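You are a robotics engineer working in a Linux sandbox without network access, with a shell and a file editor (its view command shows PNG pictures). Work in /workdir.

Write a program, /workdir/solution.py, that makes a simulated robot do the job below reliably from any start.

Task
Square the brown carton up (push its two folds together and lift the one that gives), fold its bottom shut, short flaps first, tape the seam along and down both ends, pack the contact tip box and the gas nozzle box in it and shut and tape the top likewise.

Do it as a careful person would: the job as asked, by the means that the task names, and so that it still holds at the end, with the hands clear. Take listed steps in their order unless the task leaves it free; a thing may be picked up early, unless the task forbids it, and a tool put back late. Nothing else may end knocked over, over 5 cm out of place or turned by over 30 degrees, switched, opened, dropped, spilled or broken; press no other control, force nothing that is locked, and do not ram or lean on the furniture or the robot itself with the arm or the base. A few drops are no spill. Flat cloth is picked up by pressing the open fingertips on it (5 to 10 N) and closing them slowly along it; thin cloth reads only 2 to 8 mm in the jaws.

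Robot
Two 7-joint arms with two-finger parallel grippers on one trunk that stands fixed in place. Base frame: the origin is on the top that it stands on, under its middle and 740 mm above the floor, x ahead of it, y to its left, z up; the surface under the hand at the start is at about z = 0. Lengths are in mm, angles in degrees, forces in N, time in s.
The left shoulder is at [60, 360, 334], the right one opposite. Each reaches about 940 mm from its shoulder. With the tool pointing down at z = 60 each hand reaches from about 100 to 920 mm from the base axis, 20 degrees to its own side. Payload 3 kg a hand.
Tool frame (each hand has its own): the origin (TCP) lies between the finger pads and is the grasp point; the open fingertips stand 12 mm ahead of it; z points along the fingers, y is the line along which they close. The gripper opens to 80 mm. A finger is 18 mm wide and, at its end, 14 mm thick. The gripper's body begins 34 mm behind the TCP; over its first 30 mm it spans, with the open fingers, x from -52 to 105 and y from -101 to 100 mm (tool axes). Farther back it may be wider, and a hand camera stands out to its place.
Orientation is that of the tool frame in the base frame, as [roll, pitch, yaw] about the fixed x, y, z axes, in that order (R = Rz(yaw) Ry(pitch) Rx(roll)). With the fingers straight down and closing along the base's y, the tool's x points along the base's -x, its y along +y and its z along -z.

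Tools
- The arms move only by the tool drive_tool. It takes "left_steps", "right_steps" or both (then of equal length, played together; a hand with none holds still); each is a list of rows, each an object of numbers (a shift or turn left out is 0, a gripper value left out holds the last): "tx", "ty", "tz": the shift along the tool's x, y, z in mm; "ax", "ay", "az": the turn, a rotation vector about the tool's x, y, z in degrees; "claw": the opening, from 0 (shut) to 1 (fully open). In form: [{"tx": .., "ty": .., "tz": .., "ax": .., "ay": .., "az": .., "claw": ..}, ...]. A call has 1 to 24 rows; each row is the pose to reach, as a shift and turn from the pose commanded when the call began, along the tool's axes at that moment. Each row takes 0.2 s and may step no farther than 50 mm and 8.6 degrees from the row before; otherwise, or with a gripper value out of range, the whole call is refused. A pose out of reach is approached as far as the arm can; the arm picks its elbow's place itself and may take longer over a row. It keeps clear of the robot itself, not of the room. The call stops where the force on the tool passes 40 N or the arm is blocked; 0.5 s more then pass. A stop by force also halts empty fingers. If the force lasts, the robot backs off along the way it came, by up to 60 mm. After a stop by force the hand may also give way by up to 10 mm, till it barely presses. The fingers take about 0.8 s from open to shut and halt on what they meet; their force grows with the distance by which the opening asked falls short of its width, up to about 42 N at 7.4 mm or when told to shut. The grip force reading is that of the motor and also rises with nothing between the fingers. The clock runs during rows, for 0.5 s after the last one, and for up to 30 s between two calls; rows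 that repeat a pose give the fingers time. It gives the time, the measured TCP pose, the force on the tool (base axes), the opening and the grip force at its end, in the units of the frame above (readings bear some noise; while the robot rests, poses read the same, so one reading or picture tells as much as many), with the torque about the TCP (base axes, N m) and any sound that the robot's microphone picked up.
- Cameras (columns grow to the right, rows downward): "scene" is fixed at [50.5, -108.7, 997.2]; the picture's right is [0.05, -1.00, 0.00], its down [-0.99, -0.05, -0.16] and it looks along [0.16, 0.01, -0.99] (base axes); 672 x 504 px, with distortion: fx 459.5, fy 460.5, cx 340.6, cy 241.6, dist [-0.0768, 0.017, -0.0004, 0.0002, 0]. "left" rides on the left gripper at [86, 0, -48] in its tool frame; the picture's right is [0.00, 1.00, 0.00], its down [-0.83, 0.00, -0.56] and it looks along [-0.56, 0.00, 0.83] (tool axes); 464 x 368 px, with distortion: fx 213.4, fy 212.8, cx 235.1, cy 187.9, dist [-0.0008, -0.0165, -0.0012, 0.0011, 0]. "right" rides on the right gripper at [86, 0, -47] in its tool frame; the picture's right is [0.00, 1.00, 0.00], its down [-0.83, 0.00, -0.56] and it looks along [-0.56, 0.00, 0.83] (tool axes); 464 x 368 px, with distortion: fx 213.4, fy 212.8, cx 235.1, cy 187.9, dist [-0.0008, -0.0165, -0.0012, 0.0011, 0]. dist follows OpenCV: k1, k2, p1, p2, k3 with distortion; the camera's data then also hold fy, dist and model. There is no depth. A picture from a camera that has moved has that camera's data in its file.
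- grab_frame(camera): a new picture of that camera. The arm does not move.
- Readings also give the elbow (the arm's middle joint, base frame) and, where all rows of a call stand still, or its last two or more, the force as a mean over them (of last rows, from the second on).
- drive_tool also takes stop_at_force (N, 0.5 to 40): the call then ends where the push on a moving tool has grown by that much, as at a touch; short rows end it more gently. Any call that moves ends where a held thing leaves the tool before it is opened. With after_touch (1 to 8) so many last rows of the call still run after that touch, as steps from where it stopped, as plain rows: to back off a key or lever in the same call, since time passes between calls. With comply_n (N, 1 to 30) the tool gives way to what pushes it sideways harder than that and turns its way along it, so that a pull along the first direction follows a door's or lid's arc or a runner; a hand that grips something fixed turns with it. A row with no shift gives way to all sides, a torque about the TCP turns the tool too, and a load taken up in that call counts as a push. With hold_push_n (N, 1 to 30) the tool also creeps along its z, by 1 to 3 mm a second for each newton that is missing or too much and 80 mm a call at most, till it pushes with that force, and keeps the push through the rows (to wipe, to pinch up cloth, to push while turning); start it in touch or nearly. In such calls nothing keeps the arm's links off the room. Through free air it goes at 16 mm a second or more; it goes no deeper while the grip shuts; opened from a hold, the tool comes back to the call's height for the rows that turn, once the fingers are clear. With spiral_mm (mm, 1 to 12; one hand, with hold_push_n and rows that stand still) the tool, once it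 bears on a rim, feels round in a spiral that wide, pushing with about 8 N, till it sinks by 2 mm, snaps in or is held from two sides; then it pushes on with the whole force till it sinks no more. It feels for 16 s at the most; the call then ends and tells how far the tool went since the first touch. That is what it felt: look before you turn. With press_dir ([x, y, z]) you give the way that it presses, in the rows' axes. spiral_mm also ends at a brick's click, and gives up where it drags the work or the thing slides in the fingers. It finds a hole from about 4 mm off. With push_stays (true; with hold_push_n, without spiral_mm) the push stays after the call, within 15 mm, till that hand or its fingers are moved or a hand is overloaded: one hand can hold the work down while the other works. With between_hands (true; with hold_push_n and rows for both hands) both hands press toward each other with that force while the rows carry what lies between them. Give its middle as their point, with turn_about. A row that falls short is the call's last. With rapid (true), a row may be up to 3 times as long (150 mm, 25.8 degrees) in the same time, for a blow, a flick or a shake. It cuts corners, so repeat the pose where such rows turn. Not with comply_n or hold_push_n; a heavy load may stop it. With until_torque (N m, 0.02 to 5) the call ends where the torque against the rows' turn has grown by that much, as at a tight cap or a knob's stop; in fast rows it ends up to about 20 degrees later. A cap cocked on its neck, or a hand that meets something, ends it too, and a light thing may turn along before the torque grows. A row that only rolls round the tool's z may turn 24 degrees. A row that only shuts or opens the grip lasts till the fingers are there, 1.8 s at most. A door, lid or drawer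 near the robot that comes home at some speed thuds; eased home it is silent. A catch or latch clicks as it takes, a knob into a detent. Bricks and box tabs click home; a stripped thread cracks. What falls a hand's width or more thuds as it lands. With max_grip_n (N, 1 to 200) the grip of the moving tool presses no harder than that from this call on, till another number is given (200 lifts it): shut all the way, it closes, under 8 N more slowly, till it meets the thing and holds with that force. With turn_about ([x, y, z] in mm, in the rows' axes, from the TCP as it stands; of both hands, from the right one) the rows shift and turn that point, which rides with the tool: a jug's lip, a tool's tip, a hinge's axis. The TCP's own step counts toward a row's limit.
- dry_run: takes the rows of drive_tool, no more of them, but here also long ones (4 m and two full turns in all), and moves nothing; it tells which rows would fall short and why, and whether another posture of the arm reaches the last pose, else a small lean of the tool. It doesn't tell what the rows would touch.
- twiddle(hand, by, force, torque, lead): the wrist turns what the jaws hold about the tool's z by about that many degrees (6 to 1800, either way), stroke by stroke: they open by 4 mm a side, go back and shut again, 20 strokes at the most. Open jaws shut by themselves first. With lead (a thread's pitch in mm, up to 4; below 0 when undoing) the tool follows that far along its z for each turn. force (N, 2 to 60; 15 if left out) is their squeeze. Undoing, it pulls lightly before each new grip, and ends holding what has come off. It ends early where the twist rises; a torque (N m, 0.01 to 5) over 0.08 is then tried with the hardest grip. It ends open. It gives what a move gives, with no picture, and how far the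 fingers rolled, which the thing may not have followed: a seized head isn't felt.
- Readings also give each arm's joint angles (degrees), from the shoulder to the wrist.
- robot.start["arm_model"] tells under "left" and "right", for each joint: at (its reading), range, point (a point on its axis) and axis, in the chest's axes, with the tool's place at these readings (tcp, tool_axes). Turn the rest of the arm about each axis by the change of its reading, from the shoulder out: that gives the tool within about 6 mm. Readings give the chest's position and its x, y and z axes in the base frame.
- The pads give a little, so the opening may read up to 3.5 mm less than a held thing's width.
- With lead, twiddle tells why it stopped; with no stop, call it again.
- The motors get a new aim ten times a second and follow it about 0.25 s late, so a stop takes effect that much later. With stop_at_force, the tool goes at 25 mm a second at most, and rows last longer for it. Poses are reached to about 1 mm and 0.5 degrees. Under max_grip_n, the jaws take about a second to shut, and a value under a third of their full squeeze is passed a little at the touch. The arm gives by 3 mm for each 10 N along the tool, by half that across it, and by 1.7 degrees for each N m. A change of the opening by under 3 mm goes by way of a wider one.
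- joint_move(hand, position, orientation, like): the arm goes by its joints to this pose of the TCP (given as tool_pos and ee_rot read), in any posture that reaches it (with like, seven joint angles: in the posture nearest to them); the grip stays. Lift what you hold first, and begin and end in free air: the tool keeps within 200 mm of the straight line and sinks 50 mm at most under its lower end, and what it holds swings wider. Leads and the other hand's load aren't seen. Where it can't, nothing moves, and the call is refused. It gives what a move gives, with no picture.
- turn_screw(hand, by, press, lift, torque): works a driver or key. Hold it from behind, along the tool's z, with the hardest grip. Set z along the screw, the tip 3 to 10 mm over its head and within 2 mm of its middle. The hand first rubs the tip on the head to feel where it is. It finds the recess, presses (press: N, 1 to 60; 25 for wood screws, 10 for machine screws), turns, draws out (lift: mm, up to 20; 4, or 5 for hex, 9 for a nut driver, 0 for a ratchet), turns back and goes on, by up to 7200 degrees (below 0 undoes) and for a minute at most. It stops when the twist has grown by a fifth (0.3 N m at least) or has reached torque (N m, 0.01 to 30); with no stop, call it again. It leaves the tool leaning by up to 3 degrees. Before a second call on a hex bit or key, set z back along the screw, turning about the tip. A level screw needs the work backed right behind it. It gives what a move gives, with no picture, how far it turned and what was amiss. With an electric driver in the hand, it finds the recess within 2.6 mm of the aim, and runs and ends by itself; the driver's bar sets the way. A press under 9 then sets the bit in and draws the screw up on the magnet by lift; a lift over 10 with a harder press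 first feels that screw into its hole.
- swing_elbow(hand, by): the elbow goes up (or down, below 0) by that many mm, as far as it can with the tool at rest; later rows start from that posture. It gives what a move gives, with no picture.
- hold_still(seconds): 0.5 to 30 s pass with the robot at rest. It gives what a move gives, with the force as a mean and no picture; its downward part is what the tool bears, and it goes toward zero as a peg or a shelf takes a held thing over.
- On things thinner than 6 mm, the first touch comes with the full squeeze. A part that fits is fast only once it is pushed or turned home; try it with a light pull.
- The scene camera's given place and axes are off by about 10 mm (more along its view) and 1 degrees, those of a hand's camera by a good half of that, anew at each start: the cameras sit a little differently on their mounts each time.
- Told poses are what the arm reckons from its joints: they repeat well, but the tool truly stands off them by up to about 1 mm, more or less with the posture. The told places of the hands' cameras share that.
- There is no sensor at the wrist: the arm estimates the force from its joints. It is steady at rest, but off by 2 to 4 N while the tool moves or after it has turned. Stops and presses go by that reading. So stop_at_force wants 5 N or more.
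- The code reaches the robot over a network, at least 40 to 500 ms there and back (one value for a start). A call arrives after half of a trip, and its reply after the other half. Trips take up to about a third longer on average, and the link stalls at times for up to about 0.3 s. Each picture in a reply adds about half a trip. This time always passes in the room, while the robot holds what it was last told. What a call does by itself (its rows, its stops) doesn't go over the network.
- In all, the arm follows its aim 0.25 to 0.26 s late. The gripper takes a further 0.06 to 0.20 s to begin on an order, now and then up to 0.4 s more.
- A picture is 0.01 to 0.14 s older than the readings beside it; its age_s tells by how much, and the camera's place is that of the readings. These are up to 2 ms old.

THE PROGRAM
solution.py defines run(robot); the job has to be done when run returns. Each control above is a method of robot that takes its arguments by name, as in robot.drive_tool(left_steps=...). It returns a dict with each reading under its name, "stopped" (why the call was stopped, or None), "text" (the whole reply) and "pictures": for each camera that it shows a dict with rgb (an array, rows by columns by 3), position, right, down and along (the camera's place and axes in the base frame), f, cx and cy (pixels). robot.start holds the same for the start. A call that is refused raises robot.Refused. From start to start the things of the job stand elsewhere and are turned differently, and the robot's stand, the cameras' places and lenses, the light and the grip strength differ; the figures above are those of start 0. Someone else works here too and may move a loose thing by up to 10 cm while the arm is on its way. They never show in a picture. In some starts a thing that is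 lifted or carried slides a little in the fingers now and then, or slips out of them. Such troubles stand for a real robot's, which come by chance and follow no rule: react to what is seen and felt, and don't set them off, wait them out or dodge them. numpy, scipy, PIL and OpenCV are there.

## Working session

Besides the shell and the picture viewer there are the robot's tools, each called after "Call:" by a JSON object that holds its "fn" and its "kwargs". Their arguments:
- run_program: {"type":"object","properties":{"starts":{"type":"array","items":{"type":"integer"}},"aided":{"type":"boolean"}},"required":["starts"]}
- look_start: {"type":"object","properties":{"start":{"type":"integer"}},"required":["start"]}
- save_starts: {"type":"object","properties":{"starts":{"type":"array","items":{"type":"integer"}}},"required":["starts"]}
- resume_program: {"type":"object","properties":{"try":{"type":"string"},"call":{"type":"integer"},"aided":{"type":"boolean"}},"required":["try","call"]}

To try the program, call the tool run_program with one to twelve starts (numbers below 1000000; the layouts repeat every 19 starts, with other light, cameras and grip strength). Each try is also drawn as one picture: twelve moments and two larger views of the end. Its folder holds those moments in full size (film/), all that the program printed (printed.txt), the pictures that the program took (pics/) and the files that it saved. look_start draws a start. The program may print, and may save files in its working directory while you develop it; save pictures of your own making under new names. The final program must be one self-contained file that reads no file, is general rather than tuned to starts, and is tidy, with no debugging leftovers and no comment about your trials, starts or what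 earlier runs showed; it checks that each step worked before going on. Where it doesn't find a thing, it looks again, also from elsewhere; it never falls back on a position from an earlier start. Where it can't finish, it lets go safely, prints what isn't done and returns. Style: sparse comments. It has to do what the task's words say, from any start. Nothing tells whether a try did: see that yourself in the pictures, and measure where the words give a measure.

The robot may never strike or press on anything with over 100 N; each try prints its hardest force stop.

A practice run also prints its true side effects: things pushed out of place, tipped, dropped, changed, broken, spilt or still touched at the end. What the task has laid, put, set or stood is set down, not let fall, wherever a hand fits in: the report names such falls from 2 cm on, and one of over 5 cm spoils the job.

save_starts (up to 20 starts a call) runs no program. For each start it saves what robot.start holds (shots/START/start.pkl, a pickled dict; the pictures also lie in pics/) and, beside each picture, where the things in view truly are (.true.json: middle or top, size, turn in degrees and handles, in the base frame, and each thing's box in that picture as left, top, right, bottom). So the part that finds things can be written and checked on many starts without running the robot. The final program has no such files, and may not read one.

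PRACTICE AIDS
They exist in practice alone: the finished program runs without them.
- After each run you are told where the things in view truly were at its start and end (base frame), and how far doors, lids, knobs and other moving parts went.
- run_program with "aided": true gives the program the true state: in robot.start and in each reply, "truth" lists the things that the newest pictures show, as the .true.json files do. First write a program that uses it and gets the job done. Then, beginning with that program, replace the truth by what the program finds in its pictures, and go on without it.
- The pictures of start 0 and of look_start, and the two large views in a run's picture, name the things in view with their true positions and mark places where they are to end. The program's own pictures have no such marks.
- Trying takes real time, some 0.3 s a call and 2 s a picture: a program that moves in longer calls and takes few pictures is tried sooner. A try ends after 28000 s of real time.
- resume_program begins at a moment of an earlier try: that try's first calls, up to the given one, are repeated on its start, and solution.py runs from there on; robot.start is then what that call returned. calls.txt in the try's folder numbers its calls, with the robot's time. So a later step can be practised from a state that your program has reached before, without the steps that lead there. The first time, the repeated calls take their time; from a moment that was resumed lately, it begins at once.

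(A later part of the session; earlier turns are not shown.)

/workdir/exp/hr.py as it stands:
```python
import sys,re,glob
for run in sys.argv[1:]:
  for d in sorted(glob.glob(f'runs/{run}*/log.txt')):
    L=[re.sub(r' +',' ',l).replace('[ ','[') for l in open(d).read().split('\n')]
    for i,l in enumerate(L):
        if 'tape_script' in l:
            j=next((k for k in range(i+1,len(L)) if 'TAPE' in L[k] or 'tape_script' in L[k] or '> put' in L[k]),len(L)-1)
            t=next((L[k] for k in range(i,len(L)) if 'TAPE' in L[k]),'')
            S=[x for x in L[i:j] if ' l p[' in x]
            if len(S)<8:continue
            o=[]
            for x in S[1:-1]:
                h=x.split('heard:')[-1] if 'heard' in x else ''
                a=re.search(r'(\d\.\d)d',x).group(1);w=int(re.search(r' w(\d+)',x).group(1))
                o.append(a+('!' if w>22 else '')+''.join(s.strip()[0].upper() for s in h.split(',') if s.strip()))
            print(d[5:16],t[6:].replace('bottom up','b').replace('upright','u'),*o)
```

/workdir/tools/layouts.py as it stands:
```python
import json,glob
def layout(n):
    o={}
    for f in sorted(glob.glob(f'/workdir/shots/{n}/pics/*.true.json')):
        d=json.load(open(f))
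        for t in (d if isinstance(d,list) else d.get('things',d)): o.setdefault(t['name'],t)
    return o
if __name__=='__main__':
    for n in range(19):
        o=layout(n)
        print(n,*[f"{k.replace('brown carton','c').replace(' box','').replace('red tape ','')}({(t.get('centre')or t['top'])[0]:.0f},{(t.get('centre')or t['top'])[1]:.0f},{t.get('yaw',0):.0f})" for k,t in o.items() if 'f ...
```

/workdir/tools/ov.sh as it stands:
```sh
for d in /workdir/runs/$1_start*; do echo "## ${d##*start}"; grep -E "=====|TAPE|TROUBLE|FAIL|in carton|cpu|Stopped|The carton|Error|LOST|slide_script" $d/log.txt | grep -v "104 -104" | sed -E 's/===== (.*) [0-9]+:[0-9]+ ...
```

```bash
cd /workdir && cat tools/build.py && grep -n "^def \|^class " tools/dev.py && wc -l src/*.py
```

```text
import sys,glob,re
src='\n\n'.join(open(f).read().strip('\n')+'\n' for f in sorted(glob.glob('/workdir/src/[a-z]_*.py')))
if sys.argv[1]=='final':
    src=re.sub(r'^ *self\.debug = .*\n','',src,flags=re.M)
else:
    d=open('/workdir/tools/dev.py').read()
    cut=lambda a,b:d[d.index(a):d.index(b) if b else None]
    src+='\nimport sys,glob,os,time,threading,pickle\n'+cut('np.set_printoptions','class Fake')+cut('class Spy','def true_hold')+cut('def true_pose','def trial')+cut('class Watched',None)
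    src+='def run(robot):watched(robot,%s,%s)\n'%tuple(sys.argv[2:4])
open('/workdir/solution.py','w').write(src);compile(src,'s','exec');print(len(src.split('\n')),'lines')
5:def guard(sec):
8:def log(s,arms,tag=''):
12:def patch():
25:class Truth:
51:class Fake:
75:def hand_parts(w):
81:def _pts(T,h):
83:def nearest(A,B,n=2):
92:def hand_at(T,w,skip=()):return {k:(T@A,h) for k,(A,h) in hand_parts(w).items() if not k.startswith(skip)}
93:def carton_parts(F,short=(0,0),long=(0,0),foot=0):
101:class Spy:
109:def true_hold(j,t,arm,hold):
120:def flat_from(t):
122:def prior(j,n):
135:class Blind(Job):
149:class Aided(Job):
173:def true_pose(t,name,s):
184:def trial(robot,n,first=0,last=99,setup=None,limit=3000):
197:def why(j,arm,P):
209:class Watched(Job):
255:def watched(robot,last=99,limit=3600):
  233 src/a_motion.py
  278 src/b_arms.py
  237 src/c_vision.py
  301 src/d_eyes.py
  582 src/e_job.py
 1631 total
```

```bash
cd /workdir && sed -i "s/+cut('def true_pose','def trial')/+cut('def flat_from','def prior')+cut('def true_pose','def trial')/" tools/build.py && python3 tools/build.py dev 99 3000 && python3 - <<'E'
import ast,builtins,symtable
src=open('/workdir/solution.py').read()
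st=symtable.symtable(src,'s','exec')
top={s.get_name() for s in st.get_symbols() if s.is_assigned() or s.is_imported() or s.is_namespace()}
def walk(t):
    for s in t.get_symbols():
        if s.is_global() and s.is_referenced() and s.get_name() not in top and not hasattr(builtins,s.get_name()):print('missing',t.get_name(),s.get_name())
    for c in t.get_children():walk(c)
walk(st)
E
sed -n 205,270p tools/dev.py
```

```text
1763 lines
    for k,(a,b,r) in enumerate(POSTS):d=to_segment(C,a,b)-r-R;o.append((round(d.min()),f'post{k}',int(d.argmin())))
    o.append((round((C[:HAND,2]-R[:HAND]).min()),'table',0))
    return f'{arm} row {i}/{len(P)} c{c.min():.0f} leeway {leeway(P).min():.0f} {sorted(o)[:2]}'

class Watched(Job):
    """own eyes; logs how they differ from the truth, keeps the pictures"""
    count=0;truth={}
    def look(s,*cams):
        r0=s.robot;pics,t={},{}
        class R:
            def grab_frame(_,camera):
                r=r0.grab_frame(camera=camera);pics[camera]=r['pictures'][camera];t.update({x['name']:x for x in r.get('truth',[])});return r
        s.robot=R()
        try:v=Job.look(s,*cams)
        finally:s.robot=r0
        s.count+=1;s.truth=t if s.at else {**s.truth,**t}
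        pickle.dump(dict(what=sys._getframe(1).f_code.co_name,pics=pics,truth=t,now={k:v for k,v in s.now.items() if k not in('pictures','truth')},at=dict(s.at),stance=s.stance,flaps=s.flaps.copy(),bottom=s.bottom,hold=dict(s.hold),held=dict(s.held),mounts=s.mounts.copy(),knowledge=s.knowledge),open(f'look{s.count:03d}.pkl','wb'))
        return v
    def find(s,name,views,*a):
        ok=Job.find(s,name,views,*a);f=s.flaps.copy();p=true_pose(s.truth,name,s);s.tf=s.flaps.round();s.flaps[:]=f;T=s.at.get(name)
        print(f'   see#{s.count}',name[:7],s.stance if name==CARTON else'',''.join(v.camera[0] for v in views),'%.2f %.2f'%s.debug,f'{T[:2,3]} {heading(T):.1f}' if ok else'LOST','' if p is None or T is None else f'err {T[:2,3]-p[:2,3]} {wrap(heading(T)-heading(p),180):.1f}',
              *([s.tf,'skew %.0f'%s.skew]+[f"{v['now']:.0f}" for k,v in s.truth.items() if 'right wall' in k] if name==CARTON else[]))
        return ok
    def survey(s):Job.survey(s);print('   edge',s.edge,s.bounds.ravel(),{k:v[0][:2,3].round() for k,v in s.room.items()},s.mounts.ravel())
    def flap_angles(s):a=Job.flap_angles(s);print('   flaps',a);return a
    def tape_runs(s,st):a=Job.tape_runs(s,st);print('   TAPE',st,a);return a
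    def in_carton(s,*a):r=Job.in_carton(s,*a);print('   in carton',s.debug);return r
    def feel(s,*a):
        c=Job.feel(s,*a)
        def check():r=c();print('   trim',s.trim);return r
        return check
    def spot_hold(s,arm,name,hold):
        H=Job.spot_hold(s,arm,name,hold)
        if name==GUN:
            d=s.truth.get(name);o=''
            if d:
                c,h=carry(hold@inv(s.pose(arm)),[d['centre'],d['handles'][0]]);v=c-h;o=f'true {c-[0,0,29]} {-np.degrees(np.arctan2(v[2],v[0])):.0f}'
            D=None if H is None else hold@inv(H)
            print(f'   hold#{s.count} {s.debug:.2f}','LOST' if H is None else f'{carry(D,(0,0,29))-(0,0,29)} {turn_of(D)[1]:.0f}',o)
        return H
    def steps(s):
        def wrap_(name,step):
            def go():print('=====',name,'%.0f'%s.now['time'],time.strftime('%X'),flush=True);step()
            return name,go
        return [wrap_(*x) for x in Job.steps(s)[:s.last]]
    def attempt(s,*a):
        t=Job.attempt(s,*a)
        if t:
            import traceback;print('TROUBLE',t,[f'{f.name}' for f in traceback.extract_tb(t.__traceback__)][1:]);print('TROUBLE',t,file=sys.__stdout__)
        return t
def watched(robot,last=99,limit=3600):
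    sys.stdout=open('log.txt','w',buffering=1);guard(limit);patch();j=Watched(Spy(robot));j.last=last
    try:j.do_all()
    except Exception as e:
        import traceback;traceback.print_exc(file=sys.stdout);print('CRASH',repr(e),file=sys.__stdout__)
    print('cpu %.0f MB %d'%(time.process_time(),__import__('resource').getrusage(0).ru_maxrss//1000))
```

Call:
{"fn": "run_program", "kwargs": {"starts": [45,38,46,58,55,50], "aided": true}}

```text
start 45: the program ran to its end; ended at 893 s after 528 calls; force stops 0; side effects: none; picture: runs/049_start45/film.png
truly, at the start (base frame, mm): contact tip box middle [154.0, -220.0, 14.0], turned 167.0 degrees; brown carton inside top [196.0, 168.0, 74.0], turned 21.0 degrees; gas nozzle box middle [101.0, -29.0, 18.0], turned -88.0 degrees; red tape gun middle [246.0, 475.0, 29.0], turned 180.0 degrees; brown carton back top flap middle [283.0, 331.0, 11.0], turned to 0.0 degrees (shut 90.0, open 0.0); brown carton back wall middle [312.0, 255.0, 11.0], turned to 178.0 degrees (shut 90.0, open 0.0); brown carton right bottom flap middle [368.0, 194.0, 4.0], turned to -0.0 degrees (shut 90.0, open 0.0); brown carton back bottom flap middle [342.0, 180.0, 11.0], turned to 0.0 degrees (shut 90.0, open 0.0); brown carton left top flap middle [126.0, 266.0, 8.0], turned to 0.0 degrees (shut 90.0, open 0.0)
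truly, at the end (base frame, mm): brown carton middle [218.0, 132.0, 47.0], turned 90.0 degrees; brown carton right top flap middle [290.0, 198.0, 89.0], turned to 89.9 degrees (shut 90.0, open 0.0)
truly, parts that move: brown carton back top flap turns from 90 (shut) to 0 (open) degrees: 0 at the start, 0 to 90.3 on the way, 90.2 at the end; brown carton back wall turns from 90 (shut) to 0 (open) degrees: 178 at the start, 46.6 to 178 on the way, 90.3 at the end; brown carton right bottom flap turns from 90 (shut) to 0 (open) degrees: -0 at the start, -0 to 107.2 on the way, 89.8 at the end; brown carton back bottom flap turns from 90 (shut) to 0 (open) degrees: 0 at the start, -0.4 to 90.3 on the way, 90 at the end; brown carton left top flap turns from 90 (shut) to 0 (open) degrees: 0 at the start, 0 to 103.7 on the way, 89.9 at the end; brown carton right wall turns from 90 (shut) to 0 (open) degrees: 2 at the start, 2 to 133.4 on the way, 89.7 at the end; brown carton front bottom flap turns from 90 (shut) to 0 (open) degrees: 0 at the start, -1.4 to 90.3 on the way, 89.4 at the end; brown carton front top flap turns from 90 (shut) to 0 (open) degrees: 0 at the start, -0.4 to 90.3 on the way, 90.3 at the end

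start 38: the program ran to its end; ended at 1127 s after 595 calls; force stops 0; side effects: none; picture: runs/049_start38/film.png
truly, at the start (base frame, mm): brown carton middle [163.0, -194.0, 2.0], turned -65.0 degrees; contact tip box middle [228.0, 131.0, 14.0], turned -118.0 degrees; brown carton inside top [127.0, -211.0, 74.0], turned -65.0 degrees; gas nozzle box middle [312.0, 36.0, 18.0], turned 96.0 degrees; leaflet middle [545.0, -143.0, 128.0], turned -84.0 degrees; red tape gun middle [150.0, -508.0, 29.0], turned -9.0 degrees; brown carton back wall middle [222.0, -321.0, 11.0], turned to 178.0 degrees (shut 90.0, open 0.0); brown carton back top flap middle [296.0, -286.0, 11.0], turned to 0.0 degrees (shut 90.0, open 0.0); brown carton back bottom flap middle [149.0, -356.0, 11.0], turned to 0.0 degrees (shut 90.0, open 0.0); brown carton front top flap middle [236.0, -160.0, 2.0], turned to 0.0 degrees (shut 90.0, open 0.0)
truly, at the end (base frame, mm): brown carton middle [359.0, 133.0, 47.0], turned -89.0 degrees; red tape gun middle [144.0, -534.0, 29.0], turned 7.0 degrees; drive roller box middle [695.0, 400.0, 16.0], turned -90.0 degrees; brown carton left top flap middle [286.0, 198.0, 89.0], turned to 89.9 degrees (shut 90.0, open 0.0)
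truly, parts that move: brown carton back wall turns from 90 (shut) to 0 (open) degrees: 178 at the start, 46.4 to 178 on the way, 90.4 at the end; brown carton back top flap turns from 90 (shut) to 0 (open) degrees: 0 at the start, -0.2 to 90.3 on the way, 90.3 at the end; brown carton back bottom flap turns from 90 (shut) to 0 (open) degrees: 0 at the start, -1 to 90.3 on the way, 89.9 at the end; brown carton front top flap turns from 90 (shut) to 0 (open) degrees: 0 at the start, 0 to 90.3 on the way, 90.3 at the end; brown carton right top flap turns from 90 (shut) to 0 (open) degrees: -0 at the start, -0.1 to 104.3 on the way, 89.9 at the end; brown carton left top flap turns from 90 (shut) to 0 (open) degrees: 0 at the start, -1.1 to 104.9 on the way, 89.9 at the end; brown carton left wall turns from 90 (shut) to 0 (open) degrees: 2 at the start, 2 to 133.6 on the way, 89.6 at the end; brown carton front bottom flap turns from 90 (shut) to 0 (open) degrees: 0 at the start, -0.9 to 90.3 on the way, 90 at the end

start 46: the program ran to its end; ended at 1065 s after 603 calls; force stops 0; side effects: none; picture: runs/049_start46/film.png
truly, at the start (base frame, mm): contact tip box middle [357.0, 13.0, 14.0], turned 70.0 degrees; brown carton inside top [59.0, -186.0, 74.0], turned -84.0 degrees; gas nozzle box middle [130.0, 36.0, 18.0], turned 38.0 degrees; leaflet middle [555.0, -158.0, 128.0], turned -104.0 degrees; red tape gun middle [139.0, -520.0, 29.0], turned 3.0 degrees; brown carton back top flap middle [195.0, -312.0, 11.0], turned to 0.0 degrees (shut 90.0, open 0.0); brown carton back wall middle [114.0, -321.0, 11.0], turned to 178.0 degrees (shut 90.0, open 0.0); brown carton left top flap middle [172.0, -143.0, 8.0], turned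 to 0.0 degrees (shut 90.0, open 0.0); brown carton front top flap middle [180.0, -173.0, 2.0], turned to 0.0 degrees (shut 90.0, open 0.0); brown carton back bottom flap middle [34.0, -330.0, 11.0], turned to 0.0 degrees (shut 90.0, open 0.0)
truly, at the end (base frame, mm): brown carton middle [333.0, 122.0, 48.0], turned -90.0 degrees; leaflet middle [557.0, -160.0, 128.0], turned -104.0 degrees; drive roller box middle [695.0, 400.0, 16.0], turned -90.0 degrees
truly, parts that move: brown carton back top flap turns from 90 (shut) to 0 (open) degrees: 0 at the start, -0.5 to 90.3 on the way, 90.2 at the end; brown carton back wall turns from 90 (shut) to 0 (open) degrees: 178 at the start, 46.2 to 178 on the way, 90.2 at the end; brown carton left top flap turns from 90 (shut) to 0 (open) degrees: 0 at the start, 0 to 105.5 on the way, 89.9 at the end; brown carton front top flap turns from 90 (shut) to 0 (open) degrees: 0 at the start, 0 to 90.3 on the way, 90.3 at the end; brown carton back bottom flap turns from 90 (shut) to 0 (open) degrees: 0 at the start, -0.7 to 90.3 on the way, 89.8 at the end; brown carton left wall turns from 90 (shut) to 0 (open) degrees: 2 at the start, 2 to 133.8 on the way, 89.8 at the end; brown carton front bottom flap turns from 90 (shut) to 0 (open) degrees: 0 at the start, -0.3 to 90.3 on the way, 89.9 at the end; brown carton left bottom flap turns from 90 (shut) to 0 (open) degrees: 0 at the start, 0 to 106.4 on the way, 89.7 at the end

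start 58: the program ran to its end; ended at 960 s after 504 calls; force stops 0; side effects: none; picture: runs/049_start58/film.png
truly, at the start (base frame, mm): brown carton middle [248.0, 112.0, 2.0], turned 87.0 degrees; contact tip box middle [249.0, -139.0, 14.0], turned 136.0 degrees; brown carton inside top [287.0, 109.0, 74.0], turned 87.0 degrees; gas nozzle box middle [96.0, -111.0, 18.0], turned 31.0 degrees; brown carton back bottom flap middle [336.0, 247.0, 11.0], turned to 0.0 degrees (shut 90.0, open 0.0); brown carton back wall middle [255.0, 251.0, 11.0], turned to 178.0 degrees (shut 90.0, open 0.0); brown carton front bottom flap middle [329.0, 107.0, 2.0], turned to 0.0 degrees (shut 90.0, open 0.0); brown carton left bottom flap middle [323.0, 77.0, 8.0], turned to 0.0 degrees (shut 90.0, open 0.0); brown carton back top flap middle [174.0, 255.0, 11.0], turned to 0.0 degrees (shut 90.0, open 0.0); brown carton left wall middle [246.0, 81.0, 8.0], turned to 2.0 degrees (shut 90.0, open 0.0)
truly, at the end (base frame, mm): brown carton middle [200.0, 124.0, 47.0], turned 92.0 degrees
truly, parts that move: brown carton back bottom flap turns from 90 (shut) to 0 (open) degrees: 0 at the start, -0.2 to 90.3 on the way, 90.1 at the end; brown carton back wall turns from 90 (shut) to 0 (open) degrees: 178 at the start, 46.6 to 178 on the way, 90.2 at the end; brown carton front bottom flap turns from 90 (shut) to 0 (open) degrees: 0 at the start, -1.2 to 90.3 on the way, 90.2 at the end; brown carton left bottom flap turns from 90 (shut) to 0 (open) degrees: 0 at the start, 0 to 105.9 on the way, 89.7 at the end; brown carton back top flap turns from 90 (shut) to 0 (open) degrees: 0 at the start, 0 to 90.3 on the way, 90.2 at the end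; brown carton left wall turns from 90 (shut) to 0 (open) degrees: 2 at the start, 2 to 133.4 on the way, 89.8 at the end; brown carton front top flap turns from 90 (shut) to 0 (open) degrees: 0 at the start, -0.5 to 90.3 on the way, 90.3 at the end; brown carton left top flap turns from 90 (shut) to 0 (open) degrees: 0 at the start, 0 to 104.7 on the way, 89.9 at the end

start 55: the program ran to its end; ended at 866 s after 507 calls; force stops 0; side effects: none; picture: runs/049_start55/film.png
truly, at the start (base frame, mm): brown carton middle [353.0, 46.0, 2.0], turned 163.0 degrees; contact tip box middle [297.0, -134.0, 14.0], turned -72.0 degrees; brown carton inside top [365.0, 84.0, 74.0], turned 163.0 degrees; gas nozzle box middle [420.0, -169.0, 18.0], turned 137.0 degrees; brown carton left bottom flap middle [405.0, 111.0, 8.0], turned to 0.0 degrees (shut 90.0, open 0.0); brown carton front bottom flap middle [377.0, 124.0, 2.0], turned to 0.0 degrees (shut 90.0, open 0.0); brown carton left wall middle [382.0, 37.0, 8.0], turned to 2.0 degrees (shut 90.0, open 0.0); brown carton left top flap middle [359.0, -37.0, 8.0], turned to 0.0 degrees (shut 90.0, open 0.0); brown carton back bottom flap middle [244.0, 166.0, 11.0], turned to 0.0 degrees (shut 90.0, open 0.0); brown carton front top flap middle [329.0, -31.0, 2.0], turned to 0.0 degrees (shut 90.0, open 0.0)
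truly, at the end (base frame, mm): brown carton middle [213.0, 134.0, 47.0], turned 90.0 degrees; brown carton right top flap middle [285.0, 200.0, 89.0], turned to 89.9 degrees (shut 90.0, open 0.0); red tape gun middle [309.0, 409.0, 29.0], turned 167.0 degrees
truly, parts that move: brown carton left bottom flap turns from 90 (shut) to 0 (open) degrees: 0 at the start, 0 to 105.6 on the way, 89.8 at the end; brown carton front bottom flap turns from 90 (shut) to 0 (open) degrees: 0 at the start, -1.6 to 90.3 on the way, 90 at the end; brown carton left wall turns from 90 (shut) to 0 (open) degrees: 2 at the start, 2 to 133.9 on the way, 89.8 at the end; brown carton left top flap turns from 90 (shut) to 0 (open) degrees: 0 at the start, 0 to 104.8 on the way, 89.9 at the end; brown carton back bottom flap turns from 90 (shut) to 0 (open) degrees: 0 at the start, -0.8 to 90.3 on the way, 90 at the end; brown carton front top flap turns from 90 (shut) to 0 (open) degrees: 0 at the start, -0.4 to 90.3 on the way, 90.3 at the end; brown carton back wall turns from 90 (shut) to 0 (open) degrees: 178 at the start, 46.1 to 178 on the way, 90.2 at the end; brown carton back top flap turns from 90 (shut) to 0 (open) degrees: 0 at the start, -0.3 to 90.4 on the way, 90.2 at the end

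start 50: the program ran to its end; ended at 915 s after 528 calls; force stops 0; side effects: none; picture: runs/049_start50/film.png
truly, at the start (base frame, mm): contact tip box middle [378.0, -155.0, 14.0], turned 23.0 degrees; brown carton inside top [194.0, 160.0, 74.0], turned 10.0 degrees; gas nozzle box middle [146.0, -80.0, 18.0], turned -98.0 degrees; red tape gun middle [246.0, 475.0, 29.0], turned 180.0 degrees; brown carton right bottom flap middle [367.0, 152.0, 4.0], turned to -0.0 degrees (shut 90.0, open 0.0); brown carton back bottom flap middle [338.0, 143.0, 11.0], turned to 0.0 degrees (shut 90.0, open 0.0); brown carton back top flap middle [311.0, 303.0, 11.0], turned to 0.0 degrees (shut 90.0, open 0.0); brown carton right wall middle [355.0, 228.0, 4.0], turned to 2.0 degrees (shut 90.0, open 0.0); brown carton back wall middle [325.0, 223.0, 11.0], turned to 178.0 degrees (shut 90.0, open 0.0); brown carton front bottom flap middle [201.0, 119.0, 2.0], turned to 0.0 degrees (shut 90.0, open 0.0)
truly, at the end (base frame, mm): brown carton middle [213.0, 130.0, 47.0], turned 90.0 degrees; brown carton right top flap middle [285.0, 196.0, 89.0], turned to 89.9 degrees (shut 90.0, open 0.0)
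truly, parts that move: brown carton right bottom flap turns from 90 (shut) to 0 (open) degrees: -0 at the start, -0 to 106.8 on the way, 89.8 at the end; brown carton back bottom flap turns from 90 (shut) to 0 (open) degrees: 0 at the start, -0.2 to 90.3 on the way, 90 at the end; brown carton back top flap turns from 90 (shut) to 0 (open) degrees: 0 at the start, 0 to 90.3 on the way, 90.2 at the end; brown carton right wall turns from 90 (shut) to 0 (open) degrees: 2 at the start, 2 to 133 on the way, 89.8 at the end; brown carton back wall turns from 90 (shut) to 0 (open) degrees: 178 at the start, 47 to 178 on the way, 90.2 at the end; brown carton front bottom flap turns from 90 (shut) to 0 (open) degrees: 0 at the start, -1 to 90.3 on the way, 89.5 at the end; brown carton front top flap turns from 90 (shut) to 0 (open) degrees: 0 at the start, -0.5 to 90.3 on the way, 90.3 at the end; brown carton left wall turns from 90 (shut) to 0 (open) degrees: 2 at the start, 2 to 133 on the way, 89.8 at the end
```

```bash
cd /workdir && bash tools/ov.sh 049 | head -120; python3 exp/hr.py 049 | head -40
```

```text
## 38
;;;105 FAIL r p[537 249 51] lag[0. 0. 0.] 0.0d F[1 -2 -6] w22 q[5 85 67 78 -74 44 -;make room 129;square carton 193;stand it bottom up 318;fold bottom 361; see#23 brown c bottom up s 0.14 0.41 LOST err [2.3 0.7] 1.0 [54. 53. 0. -0.] sk;tape bottom 479; > slide_script ['right', 0, 0] 14 r[-13 42 89 119 -46 68 4] m48 c95 0.1s; TAPE bottom up [64 64];stand it upright 652;pack boxes 700; in carton 39; in carton 79;fold top 798; see#50 brown c upright s 0.07 0.18 LOST err [1.4 1.6] 0.2 [53. 53. 1. 1.] skew ;tape top 914; TAPE upright [68 68];put tape gun back 1053;The carton is squared, packed, and taped at bottom and top.;1127 FAIL r p[57 -563 129] lag[0. 0.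 0.] 0.0d F[-2 2 -3] w46 q[-10 -34 -100 155 ;cpu 83 MB 244;
## 45
;;;make room 32;square carton 133;stand it bottom up 236;fold bottom 269;tape bottom 379; TAPE bottom up [64 64];stand it upright 512;pack boxes 555; in carton 55; in carton 86;fold top 638;tape top 751; TAPE upright [68 68];put tape gun back 883;The carton is squared, packed, and taped at bottom and top.;cpu 84 MB 244;
## 46
;;;make room 112;square carton 187;stand it bottom up 282;fold bottom 323;tape bottom 433; TAPE bottom up [64 66];stand it upright 574; > slide_script ['right', 0, 0] 14 r[70 3 -4 124 0 53 -29] m42 c100 0.1s;pack boxes 648; in carton 65; in carton 82;fold top 732;tape top 854;959 FAIL r p[168 132 200] lag[0. 0. 0.] 0.0d F[1 1 -1] w80 q[23 30 74 132 -81 85; TAPE upright [68 68];put tape gun back 993;The carton is squared, packed, and taped at bottom and top.;cpu 94 MB 245;
## 50
;;;make room 34;square carton 113;stand it bottom up 227;fold bottom 261;tape bottom 376; TAPE bottom up [62 64];stand it upright 520;pack boxes 565; in carton 44; in carton 124;fold top 650;tape top 767; TAPE upright [68 68];put tape gun back 904;The carton is squared, packed, and taped at bottom and top.;cpu 63 MB 244;
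## 55
;;;make room 34;square carton 107;stand it bottom up 181;fold bottom 217;tape bottom 328; TAPE bottom up [64 66];stand it upright 457; > slide_script ['right', 0, 0] 14 r[113 5 -48 123 5 53 -32] m43 c76 0.2s;pack boxes 526; in carton 63; in carton 70;fold top 607;tape top 731; TAPE upright [68 68];put tape gun back 858;The carton is squared, packed, and taped at bottom and top.;cpu 65 MB 244;
## 58
;;;make room 37;square carton 84;stand it bottom up 184;fold bottom 221;tape bottom 354; TAPE bottom up [64 66];stand it upright 516; see#28 brown c bottom up s 0.13 0.00 LOST err [0.2 1. ] -0.2 [90. 90. 90. 90.] ;pack boxes 564; in carton 40; in carton 101;fold top 669;tape top 785; TAPE upright [68 68];put tape gun back 948;The carton is squared, packed, and taped at bottom and top.;cpu 64 MB 245;
049_start38 b [64 64] 1.3R 1.3 1.3 1.3 1.3 0.1R 0.1RR 0.1R 0.5R 0.3RRRRR 0.2 0.5 0.6R 0.6 0.6 0.6RR 0.2
049_start38 u [68 68] 0.9R 1.0 1.0 1.0 1.0 0.2R 0.4RR 0.2 0.4R 0.6RRRRR 0.3 0.4 0.6R 0.6 0.6 0.5R 0.1
049_start45 b [64 64] 1.0 1.3 1.4 1.4 1.4 0.6RR 0.3R 0.3 0.6R 0.5RRRRR 0.2 0.7R 0.7 0.7 0.7R 0.4R 0.2
049_start45 u [68 68] 0.9R 1.1 1.1 1.1 1.1 0.3R 0.2R 0.5 0.4R 0.7RRRRR 0.2 0.8R 0.8 0.8 0.8 0.7R 0.2
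049_start46 b [64 66] 1.0R 1.0 1.0 1.0 1.0 0.1RR 0.2RR 0.1 0.3R 0.3RRRRR 0.3 0.4 0.5R 0.5 0.5 0.5RR 0.1
049_start46 u [68 68] 0.9 1.4R 1.3 1.3 1.3 0.2R 0.2 0.3R 0.5R 0.2RRRRR 0.1 0.7R 0.7 0.8 0.8 0.8R 0.1
049_start50 b [62 64] 0.9 1.2R 1.2 1.2 1.2 0.1R 0.2R 0.1 0.5R 0.3RRRRR 0.2 0.7R 0.7 0.7 0.7 0.6RR 0.1
049_start50 u [68 68] 0.9R 1.1 1.3 1.2 1.2 0.3R 0.4R 0.2 0.6R 0.3RRRRR 0.3 0.8R 0.9 0.9 0.9 0.9R 0.3
049_start55 b [64 66] 1.2R 1.2 1.2 1.2 1.2 0.2RR 0.5R 0.3 0.3R 0.6RRRRR 0.2 0.7R 0.7 0.7 0.7 0.6R 0.2
049_start55 u [68 68] 1.1 1.5R 1.4 1.4 1.4 0.2R 0.4 0.1R 1.0R 0.2RRRRR 0.2 0.5R 0.5 0.5 0.5 0.8R 0.1
049_start58 b [64 66] 1.1 1.2R 1.2 1.2 1.2 0.3RR 0.3R 0.2 0.5R 0.4RRRRR 0.2 0.8R 0.6 0.6 0.6 0.9RR 0.2
049_start58 u [68 68] 1.1R 1.2 1.1 1.0 1.0 0.3R 0.3R 0.3 0.4R 0.5RRRRR 0.2 0.8R 0.8 0.8 0.8 0.8R 0.1
```

```bash
cd /workdir && cp -r src src_049 && python3 tools/build.py final && cat src/e_job.py | head -300
```

```text
1636 lines
# ---------------------------------------------------------------- the job

TIP = (0, 0, 12)
UPRIGHT = np.array([[-1, 0, 0, 0], [0, 0, 1, 0], [0, 1, 0, 0], [0, 0, 0, 1.]])
GUN_BALLS = np.array([(38, 10, 29, 60), (95, -30, 29, 36), (140, -48, 29, 30), (-90, -18, 29, 22), (-135, -18, 29, 22)], float)
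TAIL = {'bottom up': 47, 'upright': 30}
OPENING = {GUN: 55, BOXES[0]: 71, BOXES[1]: 61}
SKEWS = [rz(t) for t in (0, 12, -12)], [rx(r) @ rz(t) for r in (0, 10, -10) for t in (0, 12, -12, 24, -24)]


def arc(angle, bite=None):
    """A flap's free edge (inward, up) from its crease, pressed in a little while it stands steep."""
    r = 71 - (np.interp(angle, [0, 45, 70], [4.5, 1, 0]) if bite is None else bite)
    return r * sin(angle) - 2 * cos(angle) * (angle > 0), r * cos(angle) + 2 * sin(angle)


def gun_at(F, x, z, lean):
    """The tape gun with its roller's middle at (x, z) over the seam, set to be drawn toward -x."""
    return F @ tr(x, 0, z) @ rz(180) @ UPRIGHT @ rz(-lean) @ tr(-141, 50, -29)


class Job(Eyes):
    def __init__(self, robot):
        super().__init__(robot)
        self.held, self.hold, self.home, self.packed = {}, {}, {}, set()
        self.sink, self.trim, self.places = 0, np.zeros(3), {}

    @property
    def work(self):
        return self.places['upright' if self.stance == 'upright' else 'bottom up']

    def rest(self, arm):
        if np.abs(self.joints(arm) - REST).max() > 15:
            self.enter({arm: REST})

    def back_off(self):
        """Lifts hands that are close to something, after a move that went wrong."""
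        for arm in ARMS:
            T = self.pose(arm)
            if T[2, 3] < 330 and self.clearance(arm, self.joints(arm), other=False) < 12:
                self.aim[arm] = T
                self.drive(**{arm: [T @ tr(0, 0, -25), raised(T @ tr(0, 0, -25), 80)]}, step=15)

    def still(self, name, *cameras):
        """A check: looks at a thing again, and tells whether it is about where it was."""
        def check():
            before = self.at[name]
            seen = self.spot(name, *cameras)
            same = all(np.less(gap(before, self.at[name]), (12, 6)))
            if same and name == CARTON:
                self.note(name, before)
            return same and (seen or name == CARTON)
        return check

    def settle(self, arm, depth):
        """A check: sets `sink` so that the hand, now bearing on something, is held back by that depth."""
        def check():
            self.sink += np.clip(depth - self.lag(arm)[2], -4, 4)
            return True
        return check

    # ---- carrying

    def pick_script(self, name, arm, hold, skew):
        """The jaws may come at the thing askew; it turns square to them as they shut."""
        T, self.target = self.at[name] @ about(hold, skew) @ hold, name

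        def gripped():
            self.held[arm], self.hold[arm] = name, hold
            if self.holding(arm):
                self.home.setdefault(name, self.at[name])
                del self.things[name]
                self.set_load(arm)
                return True
        return [{arm: T @ tr(0, 0, -62), 'claw': OPENING[name]}, self.still(name, arm), {arm: T @ tr(0, 0, -32), 'step': 15},
                {arm: T, 'step': 5}, {arm: T, 'claw': 0, 'dwell': 4}, gripped,
                {arm: raised(T, 20), 'step': 7}, {arm: raised(T, 62), 'step': 20}]

    def set_load(self, arm):
        name = self.held[arm]
        length, width, height = SIZE[name]
        B = GUN_BALLS if name == GUN else np.array([(s * length / 4, 0, height / 2, 28) for s in (1, -1)])
        sagged = [about(self.hold[arm], ry(-droop)) @ self.hold[arm] for droop in (0, self.sag(arm))]
        self.load[arm] = np.vstack([np.c_[carry(inv(hold), B[:, :3]), B[:, 3]] for hold in sagged])

    def sag(self, arm):
        """How far the held thing could still tip in the fingers before its tail meets the hand."""
        return 28 - np.degrees(np.arcsin(self.hold[arm][0, 2]))

    def holding(self, arm):
        return 15 < self.width(arm) < (30 if self.held[arm] == GUN else 52)

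    def release(self, arm, opening):
        self.grip(arm, opening, dwell=3)
        self.held.pop(arm, None)
        self.load[arm] = []

    def picks(self, name, arms, holds):
        arms = sorted(arms, key=lambda a: abs(np.linalg.norm((self.at[name][:3, 3] - shoulder(a))[:2]) - 480))
        return [(name, a, h, s) for h in holds for s in SKEWS[name == GUN] for a in arms]

    def take(self, name, arms, holds):
        """Picks a thing up with the best of these arms and holds."""
        for _ in range(5):
            for arm in ARMS:
                if np.linalg.norm(self.aim[arm][:3, 3] - self.at[name][:3, 3]) > 220 or arm not in arms:
                    self.rest(arm)
            done = self.perform(self.pick_script, self.picks(name, arms, holds), 7)
            if done and self.holding(done[1]):
                return done[1]
            for arm in list(self.held):
                self.release(arm, OPENING[name])
            if not self.spot(name, *ARMS):
                self.back_off()
                self.search(name)
        raise Trouble(f'could not pick up the {name}')

    def put_script(self, arm, spot):
        name, T = self.held.get(arm), spot @ self.hold[arm]

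        def let_go():
            self.release(arm, self.width(arm) + 24)
            self.note(name, spot)
            return True
        return [{arm: raised(T, 62)}, lambda: self.check_hold(arm), {arm: raised(T, 18), 'step': 20},
                {arm: raised(T, -1), 'step': 4, 'stop_at_force': 12}, let_go, {arm: T @ tr(0, 0, -62), 'step': 20}]

    def check_hold(self, arm, most=(99, 99)):
        """Whether the hand still has its thing, and that has slipped no more than so much; notes how it lies."""
        if not self.holding(arm):
            return False
        before, now = self.hold[arm], self.spot_hold(arm, self.held[arm], self.hold[arm])
        if now is not None:
            self.hold[arm] = now
            self.set_load(arm)
        return all(np.less(gap(before, self.hold[arm]), most))

    def put(self, arm, spots):
        """Sets the held thing down on the best of these spots, or finds it again if it was lost on the way."""
        name = self.held[arm]
        for _ in range(3):
            if self.check_hold(arm) and self.perform(self.put_script, [(arm, s) for s in spots], 9) or arm not in self.held:
                return
            if not self.holding(arm):
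                break
        self.release(arm, 80)
        self.back_off()
        self.search(name)

    def box_holds(self, name):
        return [rz(yaw) @ down([x, 0, SIZE[name][2] - 9], 0, tilt)
                for x, tilt in ((0, 0), (0, 15), (0, -12), (15, 30), (20, 45)) for yaw in (0, 180)]

    def gun_holds(self):
        return [down([x, -17.4, 30], yaw, tilt) for x, yaw, tilt in
                ((-45, 180, 25), (-45, 180, 18), (-45, 180, 10), (-45, 180, 3), (-50, 180, -5), (-52, 0, 5), (-62, 0, 15))]

    # ---- making room

    def in_way(self, name, pose):
        """Whether a thing there would stand where the carton is drawn along or worked on."""
        corners = carry(pose, outline(name))
        sweep = [mix(self.at[CARTON], self.opening_place(), s) for s in np.linspace(.1, 1, 6)]
        return to_box(corners, tr(290, 55), [140, 405, 50]).min() < 0 or to_box(corners, self.work, [104, 74, 50]).min() < 85 or \
            min(to_box(corners, T, [170, 117, 50]).min() for T in sweep) < 10

    def spare_spots(self, name, arms, xs, ys, yaws):
        """Vacant places out of the way, the roomiest and handiest first."""
        points, found = self.obstacles(name), []
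        for spot in (place(x, y, yaw) for x in xs for y in ys for yaw in yaws):
            room = to_box(points, spot, np.array(SIZE[name]) / 2).min()
            if room > 30 and self.on_bench(spot[:3, 3], 60) and not self.in_way(name, spot):
                awkward = min(abs(np.linalg.norm(spot[:2, 3] - shoulder(a)[:2]) - 500) for a in arms)
                found.append((max(awkward, 120) / 3 - min(room, 75), spot))
        return [spot @ rz(turn) for _, spot in sorted(found, key=lambda f: f[0])[:14] for turn in (0, 180)]

    def shift(self, name, arms, holds, spots):
        """Moves a thing to one of the spots, with an arm and a hold that suit both ends of the way."""
        for arm in ARMS:
            self.rest(arm)
        found = []
        for hold, arm in ((h, a) for h in holds for a in arms):
            worth = self.select(self.pick_script, self.picks(name, [arm], [hold]), 9)[1]
            if worth > -2:
                ways = [(T @ hold,) for T in spots]
                worth = min(worth, self.select(lambda T: [{arm: raised(T, 62)}, {arm: [T, T @ tr(0, 0, -62)]}], ways, 9)[1])
            found.append((worth - len(found) / len(arms) * .7, arm, hold))
            if worth > 6:
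                break
        found.sort(key=lambda f: -f[0])
        best, arm, _ = found[0]
        self.put(self.take(name, [arm], [h for w, a, h in found if a == arm and w > best - 1.5]), spots)

    def plan_work(self):
        """Picks for each stance of the carton the place at which the left arm tapes it best."""
        strokes = ((155, -20, 108), (155, -20, 108), (112, -30, 122), (95, 20, 80), (-100, 10, 32), (-122, -15, 22), (-140, -40, 22))
        for stance in ('upright', 'bottom up'):
            found = []
            for x in np.minimum((288, 276, 264), self.edge - 82):
                y = 120 + (x - 264) / 2
                F = place(x + 6, y - 6, 90) @ tr(0, 0, RIM[stance])
                rows = rows_of({'left': [gun_at(F, *s) @ self.gun_holds()[0] for s in strokes]}, 30, 9)['left']
                found.append((min(8, max(self.options('left', rows, False)[0], default=-99)) + x / 12, x, y))
            self.places[stance] = place(*max(found)[1:], 90)

    def clear_bench(self):
        for name in sorted(BOXES, key=lambda n: -self.at[n][0, 3]):
            for _ in range(3):
                if self.in_way(name, self.at[name]):
                    spots = self.spare_spots(name, ARMS, range(95, 601, 25), range(-480, 481, 40), (0, 90))
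                    self.shift(name, ARMS, self.box_holds(name), spots)

    def pass_gun(self):
        """Brings a tape gun that lies on the right to where the left hand can take it."""
        for _ in range(3):
            if self.at[GUN][1, 3] > 0:
                return
            spots = self.spare_spots(GUN, ['right'], range(400, 601, 20), range(220, 441, 20), (90, 70, 110))
            self.shift(GUN, ['right'], self.gun_holds(), spots)
        raise Trouble('could not bring the tape gun over')

    def return_gun(self):
        home = self.home[GUN]
        for _ in range(4):
            self.spot(GUN, *CAMERAS)
            if all(np.less(gap(self.at[GUN], home), (44, 25))):
                return
            self.shift(GUN, ['left' if home[1, 3] > 0 else 'right'], self.gun_holds(), self.near(home))
        raise Trouble('could not put the tape gun back')

    @staticmethod
    def near(T):
        return [T] + [T @ place(r * cos(a), r * sin(a), turn) for r, turns in ((18, (0,)), (36, (0,)), (28, (16, -16)))
                      for turn in turns for a in (90, -90, 45, -45, 0, 180)]

    # ---- squaring

    def opening_place(self):
        side = np.sign(heading(self.at[CARTON]))
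        return place(min(297, self.edge - 65), -25 * side, 99 * side)

    def drag_way(self, goal):
        """The way for the flat carton that keeps it farthest from everything else."""
        start, points = self.at[CARTON], self.obstacles(CARTON)
        room = lambda T: to_box(points, T, [170, 117, 500]).clip(None, 25)
        had = np.minimum(room(start), room(goal))
        best = (np.inf, None)
        for k in range(60):
            via = mix(start, goal, self.rng.uniform(.2, .8)) @ place(*self.rng.normal(0, [1.5 * k, 1.5 * k, k / 2]))
            way = [mix(a, b, s) for a, b in ((start, via), (via, goal)) for s in np.linspace(.2, 1, 5)]
            cost = max((had - room(T)).max() for T in way) + (gap(start, via)[0] + gap(via, goal)[0]) / 15
            if cost < best[0] and self.on_bench(via[:3, 3], 50):
                best = (cost, via)
        return [T for T in (best[1], goal) if T is not None]

    def drag_script(self, way, arm, x, y, yaw):
        at = lambda T, z: T @ tr(x, y, z - self.sink) @ ry(-2 * (x < -30)) @ down([0, 0, 0], yaw, 0, TIP)
        start, self.target = self.at[CARTON], CARTON
        way = [mix(a, b, s) for a, b in zip([start] + way, way) for s in (.5, 1)]
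        return [{arm: at(start, 150), 'claw': 80}, self.still(CARTON, arm, 'scene'), {arm: at(start, 28), 'step': 25},
                {arm: at(start, 11), 'step': 4}, self.settle(arm, 3), {arm: at(start, 11)}, self.settle(arm, 3),
                {arm: [at(T, 11) for T in way], 'step': 10, 'turn': 3}, {arm: at(way[-1], 130), 'step': 25}]

    def fetch_carton(self):
        for _ in range(5):
            goal = self.opening_place()
            miss = np.abs(self.at[CARTON][:2, 3] - goal[:2, 3])
            if miss[0] < 12 and miss[1] < 30 and gap(goal, self.at[CARTON])[1] < 6:
                return
            self.sink, way = 0, self.drag_way(goal)
            arms = sorted(ARMS, key=lambda a: SIDE[a] * self.at[CARTON][1, 3])
            self.rest(arms[1])
            variants = [(way, arms[0], x, y, yaw) for y in (0, 40, -40) for x in (30, 70, -80, 110, -110)
                        for yaw in (90, -90, 45, -45, 135, -135, 0, 180)]
            if self.perform(self.drag_script, variants):
                self.note(CARTON, goal)
            self.watch()
        raise Trouble('could not draw the flat carton to the middle')

    def square_script(self, tube):
        """One hand stops a fold while the other presses the far fold toward it and carries it up and over."""
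        flat, self.target = self.at[CARTON] @ tr(-70), CARTON
        lifter = 'left' if heading(flat) > 0 else 'right'
        stopper = OTHER[lifter]
        far = lambda C, x, z: C @ down([x, 0, z], 180, 8, (-9, 0, 12))
        near = lambda C, x, z, tilt=3: C @ down([x, 0, z + 18 * sin(tilt)], 0, -tilt, (-9, 0, 12))
        over = lambda a, dz=0: far(tube, 98.5 + 140 * cos(a), dz + 2 + 139 * sin(a))
        swing = []
        for a, squeeze, tilt, z in ((2, 19, 3, 2), (6, 19, 3, 2), (12, 16, 3, 2), (20, 12, 3, 2.5), (30, 9, 5, 3), (45, 7, 10, 3.5),
                                    (60, 5, 17, 3.5), (72, 4, 24, 4), (84, 3, 33, 7), (96, 2, 38, 11)):
            C = mix(flat, tube, min(1, 1 - cos(a)))
            swing.append({lifter: far(C, 98.5 + 140 * cos(a) + 2 * sin(a) - squeeze / 2, 2 + 139 * sin(a)),
                          stopper: near(C, squeeze / 2 - 100 - 3 * sin(a), z, tilt), 'step': 6, 'turn': 2})
        return [{lifter: far(flat, 258, 100), stopper: near(flat, -118, 100), 'claw': 60}, self.still(CARTON, *ARMS),
                {lifter: far(flat, 256, 22), stopper: near(flat, -116, 16), 'step': 25},
                {lifter: far(flat, 255, 7), stopper: near(flat, -115, 2.5), 'step': 4},
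                {lifter: far(flat, 238, 7), stopper: near(flat, -100, 2), 'step': 4}, *swing,
                {lifter: over(102, -2), stopper: near(tube, -118, 14, 38), 'step': 4},
                {stopper: [near(tube, -155, 25, 35), near(tube, -185, 90, 25)], 'step': 15},
                {lifter: [over(a) for a in (112, 122, 128)], 'step': 8},
```

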